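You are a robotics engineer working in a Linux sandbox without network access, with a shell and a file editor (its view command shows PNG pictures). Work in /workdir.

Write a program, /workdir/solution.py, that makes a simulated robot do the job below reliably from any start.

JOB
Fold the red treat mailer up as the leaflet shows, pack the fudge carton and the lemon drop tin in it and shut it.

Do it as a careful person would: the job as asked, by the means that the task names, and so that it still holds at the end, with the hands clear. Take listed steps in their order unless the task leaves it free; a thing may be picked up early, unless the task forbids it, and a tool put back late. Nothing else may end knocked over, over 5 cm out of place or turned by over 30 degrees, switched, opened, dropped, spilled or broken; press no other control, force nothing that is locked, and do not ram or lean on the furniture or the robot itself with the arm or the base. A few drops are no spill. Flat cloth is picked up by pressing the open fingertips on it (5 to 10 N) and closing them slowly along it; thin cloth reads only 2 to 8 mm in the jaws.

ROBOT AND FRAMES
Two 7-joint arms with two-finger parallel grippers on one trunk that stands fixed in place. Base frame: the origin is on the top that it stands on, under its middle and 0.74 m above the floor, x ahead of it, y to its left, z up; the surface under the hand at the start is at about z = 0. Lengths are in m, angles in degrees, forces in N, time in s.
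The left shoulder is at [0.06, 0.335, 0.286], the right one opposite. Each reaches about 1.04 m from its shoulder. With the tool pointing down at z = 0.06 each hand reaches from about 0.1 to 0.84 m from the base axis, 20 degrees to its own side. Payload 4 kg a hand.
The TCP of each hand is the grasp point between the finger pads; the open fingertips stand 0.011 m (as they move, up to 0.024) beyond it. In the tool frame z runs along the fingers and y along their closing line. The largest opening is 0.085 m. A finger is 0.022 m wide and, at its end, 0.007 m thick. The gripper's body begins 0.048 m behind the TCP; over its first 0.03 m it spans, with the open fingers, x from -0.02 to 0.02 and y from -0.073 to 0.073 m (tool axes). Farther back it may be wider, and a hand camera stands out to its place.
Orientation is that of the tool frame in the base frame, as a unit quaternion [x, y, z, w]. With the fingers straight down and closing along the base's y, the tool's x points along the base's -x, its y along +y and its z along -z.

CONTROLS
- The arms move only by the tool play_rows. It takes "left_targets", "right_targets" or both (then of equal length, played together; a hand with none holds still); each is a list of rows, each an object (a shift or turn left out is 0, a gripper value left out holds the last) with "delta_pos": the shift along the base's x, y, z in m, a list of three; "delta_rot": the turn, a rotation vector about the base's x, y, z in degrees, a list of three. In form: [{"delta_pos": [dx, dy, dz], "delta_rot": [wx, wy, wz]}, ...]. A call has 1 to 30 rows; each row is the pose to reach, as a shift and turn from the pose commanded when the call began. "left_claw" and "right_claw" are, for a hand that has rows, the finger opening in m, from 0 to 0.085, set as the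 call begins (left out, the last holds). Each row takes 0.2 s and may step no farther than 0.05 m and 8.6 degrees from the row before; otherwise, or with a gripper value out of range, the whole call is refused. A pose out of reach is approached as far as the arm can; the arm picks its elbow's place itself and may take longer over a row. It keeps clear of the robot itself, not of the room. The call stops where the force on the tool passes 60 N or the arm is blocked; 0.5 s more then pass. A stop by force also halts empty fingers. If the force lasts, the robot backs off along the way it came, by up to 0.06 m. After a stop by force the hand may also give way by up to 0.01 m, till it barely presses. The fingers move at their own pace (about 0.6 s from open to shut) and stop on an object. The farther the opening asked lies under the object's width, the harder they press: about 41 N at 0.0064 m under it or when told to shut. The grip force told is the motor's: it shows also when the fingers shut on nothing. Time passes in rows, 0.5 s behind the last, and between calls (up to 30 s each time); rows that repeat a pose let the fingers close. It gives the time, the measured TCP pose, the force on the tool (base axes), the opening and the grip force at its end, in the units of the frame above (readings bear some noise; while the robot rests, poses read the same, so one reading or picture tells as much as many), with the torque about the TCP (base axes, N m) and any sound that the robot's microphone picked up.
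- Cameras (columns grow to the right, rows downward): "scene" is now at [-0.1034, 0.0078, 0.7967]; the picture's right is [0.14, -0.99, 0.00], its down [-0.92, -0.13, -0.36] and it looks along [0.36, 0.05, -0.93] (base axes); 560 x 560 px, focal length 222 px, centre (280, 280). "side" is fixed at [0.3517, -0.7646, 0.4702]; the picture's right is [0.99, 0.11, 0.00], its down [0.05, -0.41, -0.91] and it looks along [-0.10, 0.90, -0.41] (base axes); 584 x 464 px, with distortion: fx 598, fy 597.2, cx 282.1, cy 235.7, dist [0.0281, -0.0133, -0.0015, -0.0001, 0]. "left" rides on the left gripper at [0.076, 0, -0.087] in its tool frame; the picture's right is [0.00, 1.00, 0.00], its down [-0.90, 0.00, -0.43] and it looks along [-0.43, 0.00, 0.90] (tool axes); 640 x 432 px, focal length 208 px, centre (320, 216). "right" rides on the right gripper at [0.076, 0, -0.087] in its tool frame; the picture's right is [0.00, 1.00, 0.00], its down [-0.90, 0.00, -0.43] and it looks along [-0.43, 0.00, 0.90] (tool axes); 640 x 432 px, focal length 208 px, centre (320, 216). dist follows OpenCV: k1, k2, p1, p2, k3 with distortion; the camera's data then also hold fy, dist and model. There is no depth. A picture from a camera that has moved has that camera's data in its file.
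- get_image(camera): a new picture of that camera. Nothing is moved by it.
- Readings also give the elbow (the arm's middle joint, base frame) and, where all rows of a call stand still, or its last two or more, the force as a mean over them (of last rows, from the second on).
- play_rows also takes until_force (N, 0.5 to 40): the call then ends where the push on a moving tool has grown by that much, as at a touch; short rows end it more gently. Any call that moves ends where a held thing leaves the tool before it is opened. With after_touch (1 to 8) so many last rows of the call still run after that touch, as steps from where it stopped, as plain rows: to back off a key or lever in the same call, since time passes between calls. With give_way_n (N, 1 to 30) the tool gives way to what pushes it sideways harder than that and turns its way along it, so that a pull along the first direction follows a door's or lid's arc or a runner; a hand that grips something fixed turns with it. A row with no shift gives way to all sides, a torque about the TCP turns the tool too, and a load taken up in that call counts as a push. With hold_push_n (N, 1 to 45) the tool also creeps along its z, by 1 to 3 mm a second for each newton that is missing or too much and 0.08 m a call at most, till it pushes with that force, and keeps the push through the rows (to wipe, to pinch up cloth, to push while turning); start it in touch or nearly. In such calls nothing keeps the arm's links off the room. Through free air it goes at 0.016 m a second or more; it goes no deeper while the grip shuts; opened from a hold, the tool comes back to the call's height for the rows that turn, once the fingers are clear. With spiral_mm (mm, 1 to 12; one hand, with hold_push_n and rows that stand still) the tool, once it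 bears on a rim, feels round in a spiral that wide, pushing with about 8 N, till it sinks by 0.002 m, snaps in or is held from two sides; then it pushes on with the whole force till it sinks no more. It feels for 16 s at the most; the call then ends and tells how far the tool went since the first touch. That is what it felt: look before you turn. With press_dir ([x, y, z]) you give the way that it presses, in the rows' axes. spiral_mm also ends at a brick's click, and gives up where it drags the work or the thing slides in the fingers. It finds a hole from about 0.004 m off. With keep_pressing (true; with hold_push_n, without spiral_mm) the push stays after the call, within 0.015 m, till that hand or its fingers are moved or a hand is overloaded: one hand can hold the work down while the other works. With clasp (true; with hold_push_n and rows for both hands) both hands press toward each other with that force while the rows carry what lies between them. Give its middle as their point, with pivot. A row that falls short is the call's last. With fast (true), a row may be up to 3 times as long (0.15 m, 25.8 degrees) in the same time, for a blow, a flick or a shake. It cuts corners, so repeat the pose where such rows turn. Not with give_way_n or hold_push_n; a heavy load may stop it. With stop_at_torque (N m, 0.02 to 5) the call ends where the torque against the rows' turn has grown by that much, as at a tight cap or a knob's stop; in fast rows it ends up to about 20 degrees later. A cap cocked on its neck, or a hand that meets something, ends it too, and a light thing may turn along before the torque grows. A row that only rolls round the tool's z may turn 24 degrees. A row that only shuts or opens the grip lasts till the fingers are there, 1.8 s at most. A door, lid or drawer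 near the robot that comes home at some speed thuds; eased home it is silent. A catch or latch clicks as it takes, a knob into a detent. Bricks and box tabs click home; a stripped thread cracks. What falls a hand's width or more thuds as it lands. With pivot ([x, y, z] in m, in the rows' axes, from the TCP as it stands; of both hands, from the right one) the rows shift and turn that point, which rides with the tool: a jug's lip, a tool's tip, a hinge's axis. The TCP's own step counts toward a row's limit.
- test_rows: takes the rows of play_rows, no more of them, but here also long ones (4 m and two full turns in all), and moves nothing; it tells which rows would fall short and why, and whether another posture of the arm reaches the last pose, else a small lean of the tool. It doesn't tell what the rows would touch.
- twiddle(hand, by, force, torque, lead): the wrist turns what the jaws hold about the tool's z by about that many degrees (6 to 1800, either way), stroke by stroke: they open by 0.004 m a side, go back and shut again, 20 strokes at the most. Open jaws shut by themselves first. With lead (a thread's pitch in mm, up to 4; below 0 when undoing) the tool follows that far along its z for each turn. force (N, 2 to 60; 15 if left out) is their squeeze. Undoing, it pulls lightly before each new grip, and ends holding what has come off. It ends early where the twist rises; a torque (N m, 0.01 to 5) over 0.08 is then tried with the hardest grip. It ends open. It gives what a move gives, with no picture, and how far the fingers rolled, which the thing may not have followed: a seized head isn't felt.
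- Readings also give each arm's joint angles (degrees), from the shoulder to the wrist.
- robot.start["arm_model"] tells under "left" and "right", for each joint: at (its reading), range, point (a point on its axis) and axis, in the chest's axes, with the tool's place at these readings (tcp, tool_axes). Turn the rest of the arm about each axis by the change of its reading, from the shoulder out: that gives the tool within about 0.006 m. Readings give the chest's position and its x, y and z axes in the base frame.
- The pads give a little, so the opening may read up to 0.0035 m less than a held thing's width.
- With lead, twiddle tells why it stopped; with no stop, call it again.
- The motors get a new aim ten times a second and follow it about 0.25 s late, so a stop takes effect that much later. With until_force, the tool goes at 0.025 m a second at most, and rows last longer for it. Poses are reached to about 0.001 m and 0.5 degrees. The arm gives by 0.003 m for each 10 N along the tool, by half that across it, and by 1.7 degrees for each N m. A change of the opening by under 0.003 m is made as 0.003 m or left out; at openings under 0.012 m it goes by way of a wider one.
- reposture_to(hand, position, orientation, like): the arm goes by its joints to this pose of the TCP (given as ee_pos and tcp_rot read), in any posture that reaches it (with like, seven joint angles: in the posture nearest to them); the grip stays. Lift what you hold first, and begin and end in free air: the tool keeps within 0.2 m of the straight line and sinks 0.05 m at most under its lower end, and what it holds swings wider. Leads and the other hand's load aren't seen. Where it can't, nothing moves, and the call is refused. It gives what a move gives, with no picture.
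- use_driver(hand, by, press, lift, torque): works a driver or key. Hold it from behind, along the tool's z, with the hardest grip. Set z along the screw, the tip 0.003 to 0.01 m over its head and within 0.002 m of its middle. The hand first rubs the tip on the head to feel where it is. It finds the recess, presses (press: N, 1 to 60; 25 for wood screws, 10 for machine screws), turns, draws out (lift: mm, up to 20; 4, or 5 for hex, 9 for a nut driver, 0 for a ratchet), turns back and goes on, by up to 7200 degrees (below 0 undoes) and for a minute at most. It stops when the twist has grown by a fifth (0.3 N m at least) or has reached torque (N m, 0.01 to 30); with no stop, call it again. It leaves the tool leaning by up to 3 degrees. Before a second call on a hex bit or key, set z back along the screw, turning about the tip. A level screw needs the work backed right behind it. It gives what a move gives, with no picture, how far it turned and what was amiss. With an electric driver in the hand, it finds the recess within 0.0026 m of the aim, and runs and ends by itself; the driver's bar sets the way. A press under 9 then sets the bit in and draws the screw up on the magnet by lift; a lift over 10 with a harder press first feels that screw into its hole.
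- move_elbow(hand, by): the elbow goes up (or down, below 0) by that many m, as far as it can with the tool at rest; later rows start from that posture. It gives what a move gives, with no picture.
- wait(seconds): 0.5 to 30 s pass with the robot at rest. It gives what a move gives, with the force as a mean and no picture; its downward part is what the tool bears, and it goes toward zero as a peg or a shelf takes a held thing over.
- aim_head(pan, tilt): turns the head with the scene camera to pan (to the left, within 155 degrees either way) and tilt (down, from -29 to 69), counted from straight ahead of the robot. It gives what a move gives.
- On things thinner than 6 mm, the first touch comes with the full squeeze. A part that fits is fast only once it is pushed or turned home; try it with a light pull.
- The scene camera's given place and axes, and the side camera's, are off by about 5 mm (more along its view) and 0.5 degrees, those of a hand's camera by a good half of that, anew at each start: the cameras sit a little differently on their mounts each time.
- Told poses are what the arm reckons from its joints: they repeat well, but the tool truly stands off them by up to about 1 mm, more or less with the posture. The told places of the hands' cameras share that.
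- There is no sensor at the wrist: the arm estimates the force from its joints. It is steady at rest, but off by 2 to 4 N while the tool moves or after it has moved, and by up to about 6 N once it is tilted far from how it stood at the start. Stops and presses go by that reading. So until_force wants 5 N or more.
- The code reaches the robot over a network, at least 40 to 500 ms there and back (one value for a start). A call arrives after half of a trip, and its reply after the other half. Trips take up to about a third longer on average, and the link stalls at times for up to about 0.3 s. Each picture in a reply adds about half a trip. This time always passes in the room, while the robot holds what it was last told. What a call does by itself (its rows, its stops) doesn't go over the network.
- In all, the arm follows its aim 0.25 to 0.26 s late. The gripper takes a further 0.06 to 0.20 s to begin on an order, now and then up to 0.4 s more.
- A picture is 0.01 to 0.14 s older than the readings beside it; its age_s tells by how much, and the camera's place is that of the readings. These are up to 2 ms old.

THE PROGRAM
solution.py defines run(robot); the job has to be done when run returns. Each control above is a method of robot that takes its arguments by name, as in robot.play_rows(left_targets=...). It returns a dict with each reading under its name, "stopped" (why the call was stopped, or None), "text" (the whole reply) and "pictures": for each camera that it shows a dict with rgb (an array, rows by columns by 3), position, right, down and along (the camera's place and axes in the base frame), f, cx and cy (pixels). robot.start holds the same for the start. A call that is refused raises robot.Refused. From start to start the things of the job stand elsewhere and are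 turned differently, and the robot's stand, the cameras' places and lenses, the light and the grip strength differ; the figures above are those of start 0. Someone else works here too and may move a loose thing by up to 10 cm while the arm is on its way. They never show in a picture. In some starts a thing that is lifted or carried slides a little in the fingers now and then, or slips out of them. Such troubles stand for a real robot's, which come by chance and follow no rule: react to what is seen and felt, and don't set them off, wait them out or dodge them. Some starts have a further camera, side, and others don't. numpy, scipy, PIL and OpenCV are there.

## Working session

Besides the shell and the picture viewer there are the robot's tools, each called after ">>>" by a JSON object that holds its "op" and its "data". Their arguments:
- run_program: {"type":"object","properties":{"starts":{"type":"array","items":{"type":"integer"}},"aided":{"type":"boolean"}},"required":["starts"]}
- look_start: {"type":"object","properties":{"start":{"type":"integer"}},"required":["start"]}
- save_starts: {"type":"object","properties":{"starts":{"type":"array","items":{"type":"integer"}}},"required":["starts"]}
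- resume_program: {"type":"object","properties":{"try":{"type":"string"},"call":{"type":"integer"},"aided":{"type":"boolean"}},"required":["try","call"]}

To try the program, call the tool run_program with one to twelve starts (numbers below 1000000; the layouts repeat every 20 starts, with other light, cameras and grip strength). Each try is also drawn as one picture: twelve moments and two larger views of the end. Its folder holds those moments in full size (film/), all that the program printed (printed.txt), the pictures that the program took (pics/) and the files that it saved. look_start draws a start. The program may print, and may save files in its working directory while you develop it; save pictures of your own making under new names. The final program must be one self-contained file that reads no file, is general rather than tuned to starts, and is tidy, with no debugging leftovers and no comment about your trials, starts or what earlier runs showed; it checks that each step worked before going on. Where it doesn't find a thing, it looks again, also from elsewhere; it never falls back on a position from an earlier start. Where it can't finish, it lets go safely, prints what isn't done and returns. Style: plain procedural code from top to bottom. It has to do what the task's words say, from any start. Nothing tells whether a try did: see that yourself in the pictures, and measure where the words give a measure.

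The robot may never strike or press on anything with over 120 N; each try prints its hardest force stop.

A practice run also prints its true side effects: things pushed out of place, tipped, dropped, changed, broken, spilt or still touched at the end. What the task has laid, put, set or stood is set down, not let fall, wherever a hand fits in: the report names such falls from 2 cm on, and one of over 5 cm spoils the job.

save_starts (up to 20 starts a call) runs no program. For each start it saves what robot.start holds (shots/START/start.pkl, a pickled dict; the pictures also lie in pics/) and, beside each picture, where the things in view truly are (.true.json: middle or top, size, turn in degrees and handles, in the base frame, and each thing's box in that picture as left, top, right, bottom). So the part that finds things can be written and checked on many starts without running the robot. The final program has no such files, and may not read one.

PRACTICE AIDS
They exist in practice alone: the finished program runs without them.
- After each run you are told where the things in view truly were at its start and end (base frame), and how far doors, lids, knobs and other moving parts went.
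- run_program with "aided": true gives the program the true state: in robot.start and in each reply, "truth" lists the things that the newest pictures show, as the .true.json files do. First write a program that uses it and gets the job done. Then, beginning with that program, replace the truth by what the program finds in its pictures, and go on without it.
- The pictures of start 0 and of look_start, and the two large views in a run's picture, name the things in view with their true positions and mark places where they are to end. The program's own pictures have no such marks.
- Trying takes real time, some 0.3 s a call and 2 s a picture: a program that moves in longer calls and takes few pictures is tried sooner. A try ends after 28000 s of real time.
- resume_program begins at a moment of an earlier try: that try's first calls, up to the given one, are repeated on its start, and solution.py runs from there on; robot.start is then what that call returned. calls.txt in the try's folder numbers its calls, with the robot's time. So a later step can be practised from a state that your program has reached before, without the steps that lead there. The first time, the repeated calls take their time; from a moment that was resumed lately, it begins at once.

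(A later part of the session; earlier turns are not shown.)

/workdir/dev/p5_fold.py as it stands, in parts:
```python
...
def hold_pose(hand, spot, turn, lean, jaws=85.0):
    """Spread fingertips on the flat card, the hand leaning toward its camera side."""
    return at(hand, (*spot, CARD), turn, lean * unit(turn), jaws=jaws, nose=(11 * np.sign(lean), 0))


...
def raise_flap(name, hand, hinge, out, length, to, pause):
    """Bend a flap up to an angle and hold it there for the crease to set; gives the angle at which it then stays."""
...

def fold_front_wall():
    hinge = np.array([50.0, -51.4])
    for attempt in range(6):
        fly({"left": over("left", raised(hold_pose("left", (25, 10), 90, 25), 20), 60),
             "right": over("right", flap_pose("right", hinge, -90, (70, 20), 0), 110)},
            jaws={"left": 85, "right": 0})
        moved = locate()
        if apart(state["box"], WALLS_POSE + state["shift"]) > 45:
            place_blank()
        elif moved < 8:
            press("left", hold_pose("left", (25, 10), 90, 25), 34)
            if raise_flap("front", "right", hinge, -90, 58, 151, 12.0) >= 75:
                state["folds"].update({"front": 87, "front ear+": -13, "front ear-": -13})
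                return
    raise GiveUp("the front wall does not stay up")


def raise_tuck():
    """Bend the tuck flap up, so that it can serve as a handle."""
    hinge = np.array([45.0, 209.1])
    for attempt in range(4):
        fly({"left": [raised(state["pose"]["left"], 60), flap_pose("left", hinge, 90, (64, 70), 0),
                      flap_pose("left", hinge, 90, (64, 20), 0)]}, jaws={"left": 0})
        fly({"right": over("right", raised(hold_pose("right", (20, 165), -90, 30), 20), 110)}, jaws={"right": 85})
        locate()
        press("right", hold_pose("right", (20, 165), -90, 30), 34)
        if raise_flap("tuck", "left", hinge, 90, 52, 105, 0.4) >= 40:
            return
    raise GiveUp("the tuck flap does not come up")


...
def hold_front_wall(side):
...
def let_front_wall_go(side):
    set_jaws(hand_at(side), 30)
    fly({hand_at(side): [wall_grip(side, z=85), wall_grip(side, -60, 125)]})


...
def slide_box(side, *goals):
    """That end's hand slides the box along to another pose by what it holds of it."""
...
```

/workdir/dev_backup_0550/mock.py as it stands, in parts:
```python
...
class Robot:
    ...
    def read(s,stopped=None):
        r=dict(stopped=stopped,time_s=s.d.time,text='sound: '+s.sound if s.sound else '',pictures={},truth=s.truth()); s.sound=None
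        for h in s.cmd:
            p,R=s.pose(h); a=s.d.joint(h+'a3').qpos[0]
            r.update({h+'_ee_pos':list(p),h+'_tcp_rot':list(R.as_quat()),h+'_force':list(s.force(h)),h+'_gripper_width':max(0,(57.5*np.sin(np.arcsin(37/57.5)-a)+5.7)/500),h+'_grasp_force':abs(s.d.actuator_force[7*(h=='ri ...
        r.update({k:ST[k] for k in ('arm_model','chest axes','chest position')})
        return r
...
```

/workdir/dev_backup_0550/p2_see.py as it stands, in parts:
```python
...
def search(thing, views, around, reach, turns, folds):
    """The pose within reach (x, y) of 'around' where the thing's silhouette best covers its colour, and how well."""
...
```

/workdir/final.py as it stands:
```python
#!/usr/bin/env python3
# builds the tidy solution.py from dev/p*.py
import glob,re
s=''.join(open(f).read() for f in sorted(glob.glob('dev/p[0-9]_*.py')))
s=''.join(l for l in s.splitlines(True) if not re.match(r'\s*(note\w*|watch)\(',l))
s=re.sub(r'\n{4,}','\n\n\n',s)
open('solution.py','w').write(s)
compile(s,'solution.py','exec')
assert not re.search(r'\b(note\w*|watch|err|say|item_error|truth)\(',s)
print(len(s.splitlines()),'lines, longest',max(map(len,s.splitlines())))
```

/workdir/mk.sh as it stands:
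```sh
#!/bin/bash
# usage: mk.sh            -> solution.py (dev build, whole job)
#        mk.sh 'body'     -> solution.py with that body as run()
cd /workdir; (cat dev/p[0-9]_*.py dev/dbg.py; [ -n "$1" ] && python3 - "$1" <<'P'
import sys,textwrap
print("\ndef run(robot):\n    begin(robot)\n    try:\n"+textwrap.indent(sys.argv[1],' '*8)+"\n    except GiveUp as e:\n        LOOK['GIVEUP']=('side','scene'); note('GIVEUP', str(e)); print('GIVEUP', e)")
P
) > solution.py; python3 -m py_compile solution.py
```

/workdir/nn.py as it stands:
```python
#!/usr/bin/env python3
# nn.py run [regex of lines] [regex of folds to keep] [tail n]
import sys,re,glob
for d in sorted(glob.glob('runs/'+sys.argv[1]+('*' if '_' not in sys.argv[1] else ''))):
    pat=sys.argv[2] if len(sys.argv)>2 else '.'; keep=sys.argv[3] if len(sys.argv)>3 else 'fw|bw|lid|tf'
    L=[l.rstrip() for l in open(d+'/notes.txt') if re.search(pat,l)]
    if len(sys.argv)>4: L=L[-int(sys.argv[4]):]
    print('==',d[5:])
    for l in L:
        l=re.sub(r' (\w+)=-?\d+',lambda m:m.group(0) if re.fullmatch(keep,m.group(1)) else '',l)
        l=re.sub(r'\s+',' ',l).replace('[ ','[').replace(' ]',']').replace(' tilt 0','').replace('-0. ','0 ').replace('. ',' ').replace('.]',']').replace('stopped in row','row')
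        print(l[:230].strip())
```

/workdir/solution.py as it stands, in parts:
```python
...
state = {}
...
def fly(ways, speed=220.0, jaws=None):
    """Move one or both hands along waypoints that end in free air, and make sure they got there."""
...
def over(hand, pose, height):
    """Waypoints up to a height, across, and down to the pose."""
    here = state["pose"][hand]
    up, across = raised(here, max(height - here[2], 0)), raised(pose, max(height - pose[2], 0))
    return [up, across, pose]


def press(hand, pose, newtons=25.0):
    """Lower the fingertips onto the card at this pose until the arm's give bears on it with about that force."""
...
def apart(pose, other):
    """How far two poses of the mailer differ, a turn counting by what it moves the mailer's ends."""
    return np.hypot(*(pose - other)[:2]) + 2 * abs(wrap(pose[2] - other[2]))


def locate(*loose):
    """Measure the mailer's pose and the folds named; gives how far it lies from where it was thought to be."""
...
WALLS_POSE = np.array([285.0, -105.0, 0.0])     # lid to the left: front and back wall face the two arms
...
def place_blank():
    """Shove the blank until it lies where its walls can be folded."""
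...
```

```bash
cd /workdir; grep -h 'LOC' runs/0[678]*/notes.txt | python3 -c "
import sys,re,numpy as np
for l in sys.stdin:
    m=re.search(r'moved \[([^\]]*)\]',l)
    if m:
        v=np.array(m[1].split(),float)
        if np.hypot(*v[:2])>22: print(l[:110].rstrip())" | head -30
```

```text
  64 #38 LOC [53 78 38] moved [ 18.6  20.1 -37.8] | off -0.6 0.0 -0.1 tilt 0
```

```bash
cd /workdir && python3 - <<'E'
def sub(f,a,b,n=1):
    s=open(f).read(); assert s.count(a)==n,(f,a,s.count(a)); open(f,'w').write(s.replace(a,b))
f='dev/p5_fold.py'
sub(f,'''def fold_front_wall():
''','''def out_of_place():
    """Whether the blank lies too far from where both arms can get at its walls."""
    return apart(state["box"], WALLS_POSE + state["shift"]) > 28


def fold_front_wall():
''')
sub(f,'''        if apart(state["box"], WALLS_POSE + state["shift"]) > 45:
            place_blank()''','''        if out_of_place():
            place_blank()''')
sub(f,'''def raise_tuck():
''','''def pull_into_place():
    """Slide the blank back to its place by its standing front wall."""
    fly({"right": over("right", np.array([380.0, -330.0 + state["shift"][1], 260.0, -45.0, 0.0, 0.0]), 200)})
    hold_front_wall(1)
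    slide_box(1, WALLS_POSE)
    let_front_wall_go(1)


def raise_tuck():
''')
sub(f,'''    hinge = np.array([45.0, 209.1])
    for attempt in range(4):''','''    hinge = np.array([45.0, 209.1])
    for attempt in range(6):''')
sub(f,'''        locate()
        press("right", hold_pose("right", (20, 165), -90, 30), 34)
        if raise_flap("tuck", "left", hinge, 90, 52, 105, 0.4) >= 40:
            return
''','''        locate()
        if not out_of_place():
            press("right", hold_pose("right", (20, 165), -90, 30), 34)
            if raise_flap("tuck", "left", hinge, 90, 52, 105, 0.4) >= 40 and not out_of_place():
                return
        if out_of_place():
            pull_into_place()
''')
E
./mk.sh "$(python3 rs.py 090_start505 18)
ONLY[0]='^(fw|bw|tf)\$'
press0=press; weak=[1]
def weak_press(hand,pose,n=25.0):
    if weak: weak.pop(); return press0(hand,pose,4)
    return press0(hand,pose,n)
globals().update(press=weak_press)
fold_back_wall(); turn_box(); watch('turned')"; sed -n 70,80p runs/090_start505/calls.txt; tail -14 solution.py | cut -c1-250
```

```text
70 106.4 s play_rows
71 106.5 s get_image
72 106.7 s get_image
73 106.8 s get_image
74 106.9 s get_image
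75 109.8 s play_rows
76 112.5 s play_rows
77 112.5 s get_image
78 112.6 s get_image
79 112.8 s get_image
80 114.4 s play_rows

def run(robot):
    begin(robot)
    try:
        recall({'scene': [-0.82, 1.03, 1.04, -0.21, -0.09, 0.01], 'left': [-2.28, 0.27, 1.55, -0.02, -0.2, -0.01], 'right': [-3.13, -2.63, 5.22, 0.02, -0.41, -0.15]}, box=np.array([286.53, -104.39, -0.88]), folds={'front': 87, 'front ear+': -13, 'fro
        ONLY[0]='^(fw|bw|tf)$'
        press0=press; weak=[1]
        def weak_press(hand,pose,n=25.0):
            if weak: weak.pop(); return press0(hand,pose,4)
            return press0(hand,pose,n)
        globals().update(press=weak_press)
        fold_back_wall(); turn_box(); watch('turned')
    except GiveUp as e:
        LOOK['GIVEUP']=('side','scene'); note('GIVEUP', str(e)); print('GIVEUP', e)
```

>>> {"op": "resume_program", "data": {"try": "090_start505", "call": 74, "aided": true}}

```text
start 505: the program ran to its end; ended at 275 s after 97 calls; force stops 0; side effects: treat box front is still touched; picture: runs/091_start505/film.png
truly, at the start (base frame, m): red treat mailer middle [0.249, 0.139, 0.002], turned -96.0 degrees; fudge carton middle [0.251, -0.114, 0.009], turned -162.0 degrees; red treat mailer inside top [0.253, 0.138, 0.003], turned -96.0 degrees; lemon drop tin middle [0.362, -0.204, 0.009], turned 10.0 degrees; red treat mailer left lid wing middle [0.418, 0.225, 0.002], turned to 0.0 degrees (shut 90.0, open 0.0); red treat mailer lid middle [0.407, 0.123, 0.002], turned to -0.0 degrees (shut 90.0, open 0.0); red treat mailer tuck flap middle [0.482, 0.115, 0.002], turned to -0.0 degrees (shut 90.0, open 0.0); red treat mailer left back ear middle [0.339, 0.243, 0.002], turned to 0.0 degrees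 (shut 90.0, open 0.0); red treat mailer back wall middle [0.329, 0.131, 0.002], turned to -0.0 degrees (shut 90.0, open 0.0); red treat mailer right lid wing middle [0.397, 0.02, 0.002], turned to 0.0 degrees (shut 90.0, open 0.0); red treat mailer right back ear middle [0.316, 0.019, 0.002], turned to 0.0 degrees (shut 90.0, open 0.0); mailer leaflet middle [0.699, 0.212, 0.133], turned -91.0 degrees; red treat mailer left outer wall middle [0.261, 0.261, 0.002], turned to -0.0 degrees (shut 90.0, open 0.0); red treat mailer right inner wall middle [0.23, -0.046, 0.002], turned to -0.0 degrees (shut 90.0, open 0.0); red treat mailer left wall top middle [0.264, 0.293, 0.002], turned to -0.0 degrees (shut 90.0, open 0.0); red treat mailer right wall top middle [0.233, -0.015, 0.002], turned to -0.0 degrees (shut 90.0, open 0.0)
truly, at the end (base frame, m): red treat mailer middle [0.414, 0.032, 0.002], turned 90.0 degrees; fudge carton middle [0.441, -0.319, 0.009], turned -180.0 degrees; red treat mailer inside top [0.41, 0.032, 0.003], turned 90.0 degrees; lemon drop tin middle [0.337, -0.32, 0.009], turned -10.0 degrees; red treat mailer right front ear middle [0.471, 0.144, 0.029], turned to -11.4 degrees (shut 90.0, open 0.0); red treat mailer front wall middle [0.466, 0.032, 0.031], turned to 89.6 degrees (shut 90.0, open 0.0); red treat mailer right outer wall middle [0.415, 0.154, 0.002], turned to 0.3 degrees (shut 90.0, open 0.0); red treat mailer right wall top middle [0.415, 0.187, 0.002], turned to -0.7 degrees (shut 90.0, open 0.0); red treat mailer right back ear middle [0.356, 0.144, 0.028], turned to -0.5 degrees (shut 90.0, open 0.0); red treat mailer back wall middle [0.356, 0.032, 0.03], turned to 76.2 degrees (shut 90.0, open 0.0); red treat mailer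 right lid wing middle [0.338, 0.135, 0.107], turned to 0.3 degrees (shut 90.0, open 0.0); red treat mailer right inner wall middle [0.415, 0.218, 0.002], turned to 0.7 degrees (shut 90.0, open 0.0); red treat mailer lid middle [0.337, 0.032, 0.106], turned to 0.5 degrees (shut 90.0, open 0.0); red treat mailer left front ear middle [0.47, -0.08, 0.029], turned to -11.4 degrees (shut 90.0, open 0.0); red treat mailer tuck flap middle [0.333, 0.032, 0.179], turned to 30.6 degrees (shut 90.0, open 0.0); red treat mailer left outer wall middle [0.414, -0.091, 0.002], turned to 0.1 degrees (shut 90.0, open 0.0)
truly, parts that move: red treat mailer left lid wing turns from 90 (shut) to 0 (open) degrees: 0 at the start, 0 to 0.2 on the way, 0.2 at the end; red treat mailer lid turns from 90 (shut) to 0 (open) degrees: -0 at the start, -0 to 7.1 on the way, 0.5 at the end; red treat mailer tuck flap turns from 90 (shut) to 0 (open) degrees: -0 at the start, -0.4 to 106.1 on the way, 30.6 at the end; red treat mailer left back ear turns from 90 (shut) to 0 (open) degrees: 0 at the start, -8.2 to 0.1 on the way, -0.5 at the end; red treat mailer back wall turns from 90 (shut) to 0 (open) degrees: -0 at the start, -0 to 140.1 on the way, 76.2 at the end; red treat mailer right lid wing turns from 90 (shut) to 0 (open) degrees: 0 at the start, 0 to 0.3 on the way, 0.3 at the end; red treat mailer right back ear turns from 90 (shut) to 0 (open) degrees: 0 at the start, -8.2 to 0.1 on the way, -0.5 at the end; red treat mailer left outer wall turns from 90 (shut) to 0 (open) degrees: -0 at the start, -0 to 0.1 on the way, 0.1 at the end
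```

```bash
cd /workdir && python3 nn.py 091
```

```text
== 091_start505
> #1 SHORT left 14
113 #6 LOC [74 24 58] moved [-1.1 1 -0.4] | off 0.5 0.4 0.2 fw=87
121 #10 lift L d[0 0 0] z50.2 F[0 1 -1] 26.8
128 #13 lift L d[0 0 0] z48.8 F[0 1 0] 36.8
134 #16 lift L d[0 0 0] z49.6 F[0 6 -1] 50.6
140 #19 lift L d[0 0 0] z44.3 F[-2 1 -1] 44.7
146 #22 FOLD tf~85 | off -25.6 -39.2 -5.8 fw=86
> WRONG tuck
146 #25 LOC [61 30 26] moved [-26.6 -39.3 -5.9] tf~71 | off 0.9 0.3 0.1 fw=86
146 #26 FOLD tf~0 | off 0.9 0.3 0.1 fw=86
157 #30 wall gripped 2.7
158 #34 LOC [87 33 76] moved [-0.3 0.8 0] | off 1.3 -0.8 -0.0 fw=90
168 #41 LOC [73 23 52] moved [0.6 -1.2 -0.3] | off 0.7 0.4 0.2 fw=87
177 #46 lift L d[0 0 0] z49.8 F[0 12 1] -1.3
> #47 SHORT left 5
184 #50 lift L d[0 0 0] z43.5 F[0 7 -2] 4.8
189 #54 FOLD tf~55 | off -0.3 0.4 0.2 fw=87 tf=53
203 #60 gripped 3.2
208 #61 drawn L d[-0.4 -0.4 1.3] z201.1 F[0 1 3] R d[0.6 0.6 10.2] z16.6 F[-2 -2 29]
210 #62 eased L d[-0.9 0.5 1.3] z158.3 F[0 1 3] R d[0.6 0.6 10.2] z16.6 F[-2 -2 30]
225 #69 FOLD bw~35 | off 0.7 -1.6 0.2 bw=36 fw=86 tf=31
225 #72 LOC [93 70 8] moved [-0.9 -1.7 -0.2] bw~36 | off 1.5 0.1 0.4 bw=36 fw=86 tf=31
243 #76 swung L d[-0.1 0.3 2.6] z46.4 F[-1 8 0] R d[0.6 1.1 16.2] z16.9 F[-9 -4 34]
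245 #78 FOLD bw~85 | off 1.5 -0.9 0.4 bw=82 fw=86 tf=31
> #79 row 3 (right hand): the held thing left the tool; the commanded pose
261 #86 LOC [95 69 78] moved [0.5 -1.1 0.2] bw~81 | off 1.0 0.2 0.2 bw=82 fw=86 tf=31
266 #89 wall gripped 2.7
272 #93 LOC [86 15 33] moved [2.2 2.5 -0] | off -0.2 -2.5 0.0 bw=76 fw=90 tf=31
274 #97 @turned | off -0.2 -1.5 0.0 bw=76 fw=90 tf=31
```

```bash
cd /workdir && ./mk.sh "recall({'scene': [-0.825, 1.028, 1.044, -0.211, -0.089, 0.011], 'left': [-2.28, 0.266, 1.546, -0.02, -0.197, -0.008], 'right': [-3.13, -2.63, 5.221, 0.024, -0.406, -0.151]}, box=np.array([286.528, -104.389, -0.879]))
ONLY[0]='^(fw|bw|tf)\$'
peel0=peel
def stopped_peel(*a):
    globals().update(peel=peel0); raise Stopped('x')
globals().update(peel=stopped_peel)
if raise_flap('front', 'right', np.array([50.0, -51.4]), -90, 58, 151, 12.0) < 75: fold_front_wall()
watch('front')"
```

```text
(no output)
```

>>> {"op": "resume_program", "data": {"try": "087_start505", "call": 61, "aided": true}}

```text
start 505: the program ran to its end; ended at 117 s after 27 calls; force stops 1, the hardest at 60 N; side effects: treat box is still touched; picture: runs/092_start505/film.png
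truly, at the start (base frame, m): red treat mailer middle [0.249, 0.139, 0.002], turned -96.0 degrees; fudge carton middle [0.251, -0.114, 0.009], turned -162.0 degrees; red treat mailer inside top [0.253, 0.138, 0.003], turned -96.0 degrees; lemon drop tin middle [0.362, -0.204, 0.009], turned 10.0 degrees; red treat mailer left lid wing middle [0.418, 0.225, 0.002], turned to 0.0 degrees (shut 90.0, open 0.0); red treat mailer lid middle [0.407, 0.123, 0.002], turned to -0.0 degrees (shut 90.0, open 0.0); red treat mailer tuck flap middle [0.482, 0.115, 0.002], turned to -0.0 degrees (shut 90.0, open 0.0); red treat mailer left back ear middle [0.339, 0.243, 0.002], turned to 0.0 degrees (shut 90.0, open 0.0); red treat mailer back wall middle [0.329, 0.131, 0.002], turned to -0.0 degrees (shut 90.0, open 0.0); red treat mailer right lid wing middle [0.397, 0.02, 0.002], turned to 0.0 degrees (shut 90.0, open 0.0); red treat mailer right back ear middle [0.316, 0.019, 0.002], turned to 0.0 degrees (shut 90.0, open 0.0); mailer leaflet middle [0.699, 0.212, 0.133], turned -91.0 degrees; red treat mailer left outer wall middle [0.261, 0.261, 0.002], turned to -0.0 degrees (shut 90.0, open 0.0); red treat mailer right inner wall middle [0.23, -0.046, 0.002], turned to -0.0 degrees (shut 90.0, open 0.0); red treat mailer left wall top middle [0.264, 0.293, 0.002], turned to -0.0 degrees (shut 90.0, open 0.0); red treat mailer right wall top middle [0.233, -0.015, 0.002], turned to -0.0 degrees (shut 90.0, open 0.0)
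truly, at the end (base frame, m): red treat mailer middle [0.288, -0.1, 0.002], turned 0.0 degrees; fudge carton middle [0.441, -0.319, 0.009], turned -180.0 degrees; red treat mailer inside top [0.288, -0.096, 0.003], turned 0.0 degrees; lemon drop tin middle [0.337, -0.32, 0.009], turned -10.0 degrees; red treat mailer front wall middle [0.288, -0.153, 0.03], turned to 87.4 degrees (shut 90.0, open 0.0); red treat mailer back wall middle [0.289, -0.019, 0.002], turned to 0.0 degrees (shut 90.0, open 0.0); red treat mailer right outer wall middle [0.411, -0.1, 0.002], turned to 0.1 degrees (shut 90.0, open 0.0); red treat mailer right front ear middle [0.4, -0.158, 0.029], turned to -13.1 degrees (shut 90.0, open 0.0); red treat mailer right back ear middle [0.401, -0.021, 0.002], turned to 0.2 degrees (shut 90.0, open 0.0); red treat mailer right wall top middle [0.443, -0.101, 0.002], turned to 0.1 degrees (shut 90.0, open 0.0); red treat mailer left outer wall middle [0.166, -0.099, 0.002], turned to 0.1 degrees (shut 90.0, open 0.0); red treat mailer left front ear middle [0.176, -0.157, 0.029], turned to -13.1 degrees (shut 90.0, open 0.0); red treat mailer left back ear middle [0.176, -0.02, 0.002], turned to 0.3 degrees (shut 90.0, open 0.0); red treat mailer lid middle [0.289, 0.06, 0.002], turned to -0.1 degrees (shut 90.0, open 0.0); red treat mailer right inner wall middle [0.475, -0.101, 0.002], turned to 0.0 degrees (shut 90.0, open 0.0); red treat mailer right lid wing middle [0.392, 0.059, 0.002], turned to 0.1 degrees (shut 90.0, open 0.0)
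truly, parts that move: red treat mailer left lid wing turns from 90 (shut) to 0 (open) degrees: 0 at the start, 0 to 0 on the way, 0 at the end; red treat mailer lid turns from 90 (shut) to 0 (open) degrees: -0 at the start, -0.1 to -0 on the way, -0.1 at the end; red treat mailer tuck flap turns from 90 (shut) to 0 (open) degrees: -0 at the start, -0 to -0 on the way, -0 at the end; red treat mailer left back ear turns from 90 (shut) to 0 (open) degrees: 0 at the start, 0 to 0.3 on the way, 0.3 at the end; red treat mailer back wall turns from 90 (shut) to 0 (open) degrees: -0 at the start, -0 to -0 on the way, 0 at the end; red treat mailer right lid wing turns from 90 (shut) to 0 (open) degrees: 0 at the start, 0 to 0.1 on the way, 0.1 at the end; red treat mailer right back ear turns from 90 (shut) to 0 (open) degrees: 0 at the start, 0 to 0.2 on the way, 0.2 at the end; red treat mailer left outer wall turns from 90 (shut) to 0 (open) degrees: -0 at the start, -0 to 0.4 on the way, 0.1 at the end
```

```bash
cd /workdir && python3 nn.py 092
```

```text
== 092_start505
79 #2 FOLD fw~45 | off 1.4 5.4 0.9
> WRONG front
81 #6 LOC [67 14 10] moved [0.1 4.4 0.2] | off 1.3 1.0 0.7
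83 #11 FOLD fw~0 | off 1.3 -0.0 -0.3
90 #14 lift R d[0 0 0] z51.6 F[0 -12 0] -1.7
> #15 SHORT right 6 stops so far: 1, the hardest at 60 N
96 #18 lift R d[0 0 0] z46.8 F[-2 -7 -2] 5.3
116 #24 FOLD fw~90 | off 1.3 -0.0 0.7 fw=87
116 #27 @front | off 1.3 -0.0 0.7 fw=87
```

```bash
cd /workdir && python3 final.py && cp solution.py final_v4.py && cp -r dev dev_backup_0700
```

```text
1466 lines, longest 120
```

>>> {"op": "run_program", "data": {"starts": [610,631,652,673,694,715,736,757,778,799]}}

```text
start 610: the program ran to its end; ended at 673 s after 413 calls; force stops 0; side effects: none; picture: runs/093_start610/film.png
truly, at the start (base frame, m): red treat mailer middle [0.386, 0.141, 0.002], turned 106.0 degrees; fudge carton middle [0.384, -0.13, 0.009], turned -89.0 degrees; red treat mailer inside top [0.382, 0.14, 0.003], turned 106.0 degrees; lemon drop tin middle [0.132, -0.115, 0.009], turned -180.0 degrees; red treat mailer right front ear middle [0.431, 0.27, 0.002], turned to -0.0 degrees (shut 90.0, open 0.0); mailer leaflet middle [0.638, 0.146, 0.133], turned -84.0 degrees; red treat mailer right outer wall middle [0.353, 0.258, 0.002], turned to -0.0 degrees (shut 90.0, open 0.0); red treat mailer front wall middle [0.463, 0.163, 0.002], turned to 0.0 degrees (shut 90.0, open 0.0); red treat mailer left inner wall middle [0.438, -0.038, 0.002], turned to -0.0 degrees (shut 90.0, open 0.0); red treat mailer right wall top middle [0.344, 0.29, 0.002], turned to -0.0 degrees (shut 90.0, open 0.0); red treat mailer right inner wall middle [0.335, 0.32, 0.002], turned to -0.0 degrees (shut 90.0, open 0.0); red treat mailer left wall top middle [0.429, -0.008, 0.002], turned to -0.0 degrees (shut 90.0, open 0.0); red treat mailer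 left outer wall middle [0.42, 0.023, 0.002], turned to -0.0 degrees (shut 90.0, open 0.0); red treat mailer left back ear middle [0.341, 0.011, 0.002], turned to 0.0 degrees (shut 90.0, open 0.0); red treat mailer right back ear middle [0.279, 0.227, 0.002], turned to 0.0 degrees (shut 90.0, open 0.0); red treat mailer left front ear middle [0.493, 0.054, 0.002], turned to -0.0 degrees (shut 90.0, open 0.0)
truly, at the end (base frame, m): red treat mailer middle [0.396, -0.011, 0.002], turned -180.0 degrees; fudge carton middle [0.424, -0.026, 0.012], turned 179.0 degrees; red treat mailer inside top [0.396, -0.015, 0.003], turned -180.0 degrees; lemon drop tin middle [0.345, -0.01, 0.012], turned 110.0 degrees; red treat mailer right wall top middle [0.305, -0.012, 0.059], turned to 91.0 degrees (shut 90.0, open 0.0); red treat mailer back wall middle [0.396, -0.062, 0.031], turned to 91.2 degrees (shut 90.0, open 0.0); red treat mailer lid middle [0.396, -0.012, 0.057], turned to 91.5 degrees (shut 90.0, open 0.0); red treat mailer right back ear middle [0.306, -0.04, 0.029], turned to 89.4 degrees (shut 90.0, open 0.0); red treat mailer right lid wing middle [0.315, -0.013, 0.036], turned to 92.4 degrees (shut 90.0, open 0.0); red treat mailer front wall middle [0.396, 0.04, 0.03], turned to 89.3 degrees (shut 90.0, open 0.0); red treat mailer tuck flap middle [0.396, 0.037, 0.029], turned to 88.1 degrees (shut 90.0, open 0.0); red treat mailer right front ear middle [0.305, 0.018, 0.029], turned to 89.4 degrees (shut 90.0, open 0.0); red treat mailer right inner wall middle [0.309, -0.011, 0.031], turned to 88.3 degrees (shut 90.0, open 0.0); red treat mailer right outer wall middle [0.302, -0.012, 0.031], turned to 89.5 degrees (shut 90.0, open 0.0); red treat mailer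 left wall top middle [0.486, -0.011, 0.059], turned to 91.9 degrees (shut 90.0, open 0.0); red treat mailer left back ear middle [0.486, -0.04, 0.029], turned to 89.5 degrees (shut 90.0, open 0.0)
truly, parts that move: red treat mailer right front ear turns from 90 (shut) to 0 (open) degrees: -0 at the start, -30.9 to 160.5 on the way, 89.4 at the end; red treat mailer right outer wall turns from 90 (shut) to 0 (open) degrees: -0 at the start, -0.5 to 90.4 on the way, 89.5 at the end; red treat mailer front wall turns from 90 (shut) to 0 (open) degrees: 0 at the start, 0 to 147.6 on the way, 89.3 at the end; red treat mailer left inner wall turns from 90 (shut) to 0 (open) degrees: -0 at the start, -0 to 111.5 on the way, 87.4 at the end; red treat mailer right wall top turns from 90 (shut) to 0 (open) degrees: -0 at the start, -0.8 to 98.8 on the way, 91 at the end; red treat mailer right inner wall turns from 90 (shut) to 0 (open) degrees: -0 at the start, -0 to 106.2 on the way, 88.3 at the end; red treat mailer left wall top turns from 90 (shut) to 0 (open) degrees: -0 at the start, -0 to 99 on the way, 91.9 at the end; red treat mailer left outer wall turns from 90 (shut) to 0 (open) degrees: -0 at the start, -0 to 90.5 on the way, 89.5 at the end
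The mailer is folded, packed and shut.

start 631: the program ran to its end; ended at 600 s after 400 calls; force stops 0; side effects: none; picture: runs/093_start631/film.png
truly, at the start (base frame, m): red treat mailer middle [0.297, 0.151, 0.002], turned -168.0 degrees; fudge carton middle [0.238, -0.227, 0.009], turned -161.0 degrees; red treat mailer inside top [0.298, 0.147, 0.003], turned -168.0 degrees; lemon drop tin middle [0.352, -0.206, 0.009], turned 160.0 degrees; red treat mailer left outer wall middle [0.417, 0.176, 0.002], turned to -0.0 degrees (shut 90.0, open 0.0); red treat mailer left wall top middle [0.449, 0.182, 0.002], turned to -0.0 degrees (shut 90.0, open 0.0); red treat mailer left inner wall middle [0.48, 0.188, 0.002], turned to -0.0 degrees (shut 90.0, open 0.0); red treat mailer left back ear middle [0.423, 0.096, 0.002], turned to 0.0 degrees (shut 90.0, open 0.0); red treat mailer tuck flap middle [0.344, -0.079, 0.002], turned to -0.0 degrees (shut 90.0, open 0.0); red treat mailer left front ear middle [0.391, 0.251, 0.002], turned to -0.0 degrees (shut 90.0, open 0.0); red treat mailer left lid wing middle [0.43, 0.015, 0.002], turned to 0.0 degrees (shut 90.0, open 0.0); red treat mailer back wall middle [0.313, 0.072, 0.002], turned to -0.0 degrees (shut 90.0, open 0.0); red treat mailer lid middle [0.329, -0.005, 0.002], turned to -0.0 degrees (shut 90.0, open 0.0); red treat mailer front wall middle [0.281, 0.23, 0.002], turned to 0.0 degrees (shut 90.0, open 0.0); mailer leaflet middle [0.67, -0.01, 0.133], turned -85.0 degrees; red treat mailer right lid wing middle [0.228, -0.026, 0.002], turned to 0.0 degrees (shut 90.0, open 0.0)
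truly, at the end (base frame, m): red treat mailer middle [0.395, -0.015, 0.002], turned -180.0 degrees; fudge carton middle [0.424, -0.029, 0.012], turned 179.0 degrees; red treat mailer inside top [0.395, -0.019, 0.003], turned -180.0 degrees; lemon drop tin middle [0.344, -0.015, 0.012], turned 136.0 degrees; red treat mailer right wall top middle [0.305, -0.015, 0.059], turned to 91.4 degrees (shut 90.0, open 0.0); red treat mailer back wall middle [0.395, -0.066, 0.031], turned to 91.2 degrees (shut 90.0, open 0.0); red treat mailer lid middle [0.395, -0.015, 0.057], turned to 91.5 degrees (shut 90.0, open 0.0); red treat mailer right back ear middle [0.305, -0.044, 0.029], turned to 89.4 degrees (shut 90.0, open 0.0); red treat mailer right lid wing middle [0.313, -0.016, 0.036], turned to 91.4 degrees (shut 90.0, open 0.0); red treat mailer front wall middle [0.395, 0.037, 0.03], turned to 89.3 degrees (shut 90.0, open 0.0); red treat mailer tuck flap middle [0.395, 0.034, 0.029], turned to 88.1 degrees (shut 90.0, open 0.0); red treat mailer right inner wall middle [0.309, -0.015, 0.031], turned to 87.9 degrees (shut 90.0, open 0.0); red treat mailer right outer wall middle [0.301, -0.015, 0.031], turned to 89.5 degrees (shut 90.0, open 0.0); red treat mailer right front ear middle [0.305, 0.014, 0.029], turned to 89.4 degrees (shut 90.0, open 0.0); red treat mailer left wall top middle [0.485, -0.015, 0.059], turned to 92.3 degrees (shut 90.0, open 0.0); red treat mailer left back ear middle [0.485, -0.043, 0.029], turned to 89.5 degrees (shut 90.0, open 0.0)
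truly, parts that move: red treat mailer left outer wall turns from 90 (shut) to 0 (open) degrees: -0 at the start, -0 to 90.5 on the way, 89.5 at the end; red treat mailer left wall top turns from 90 (shut) to 0 (open) degrees: -0 at the start, -0 to 99.1 on the way, 92.3 at the end; red treat mailer left inner wall turns from 90 (shut) to 0 (open) degrees: -0 at the start, -0 to 108.9 on the way, 87 at the end; red treat mailer left back ear turns from 90 (shut) to 0 (open) degrees: 0 at the start, -9.6 to 147 on the way, 89.5 at the end; red treat mailer tuck flap turns from 90 (shut) to 0 (open) degrees: -0 at the start, -1.7 to 117.8 on the way, 88.1 at the end; red treat mailer left front ear turns from 90 (shut) to 0 (open) degrees: -0 at the start, -27.9 to 160.3 on the way, 89.4 at the end; red treat mailer left lid wing turns from 90 (shut) to 0 (open) degrees: 0 at the start, -0.8 to 159.6 on the way, 89.8 at the end; red treat mailer back wall turns from 90 (shut) to 0 (open) degrees: -0 at the start, -0 to 140.7 on the way, 91.2 at the end
The mailer is folded, packed and shut.

start 652: the program ran to its end; ended at 700 s after 393 calls; force stops 0; side effects: none; picture: runs/093_start652/film.png
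truly, at the start (base frame, m): red treat mailer middle [0.291, 0.125, 0.002], turned -27.0 degrees; fudge carton middle [0.349, -0.066, 0.009], turned 177.0 degrees; red treat mailer inside top [0.293, 0.128, 0.003], turned -27.0 degrees; lemon drop tin middle [0.251, -0.192, 0.009], turned -142.0 degrees; mailer leaflet middle [0.663, 0.154, 0.133], turned -94.0 degrees; red treat mailer right lid wing middle [0.455, 0.221, 0.002], turned to 0.0 degrees (shut 90.0, open 0.0); red treat mailer right back ear middle [0.427, 0.145, 0.002], turned to 0.0 degrees (shut 90.0, open 0.0); red treat mailer lid middle [0.363, 0.267, 0.002], turned to -0.0 degrees (shut 90.0, open 0.0); red treat mailer tuck flap middle [0.396, 0.334, 0.002], turned to -0.0 degrees (shut 90.0, open 0.0); red treat mailer back wall middle [0.327, 0.197, 0.002], turned to -0.0 degrees (shut 90.0, open 0.0); red treat mailer right outer wall middle [0.4, 0.07, 0.002], turned to -0.0 degrees (shut 90.0, open 0.0); red treat mailer right wall top middle [0.429, 0.055, 0.002], turned to -0.0 degrees (shut 90.0, open 0.0); red treat mailer right inner wall middle [0.457, 0.041, 0.002], turned to -0.0 degrees (shut 90.0, open 0.0); red treat mailer left lid wing middle [0.271, 0.314, 0.002], turned to 0.0 degrees (shut 90.0, open 0.0); red treat mailer left back ear middle [0.226, 0.246, 0.002], turned to 0.0 degrees (shut 90.0, open 0.0); red treat mailer right front ear middle [0.356, 0.004, 0.002], turned to -0.0 degrees (shut 90.0, open 0.0)
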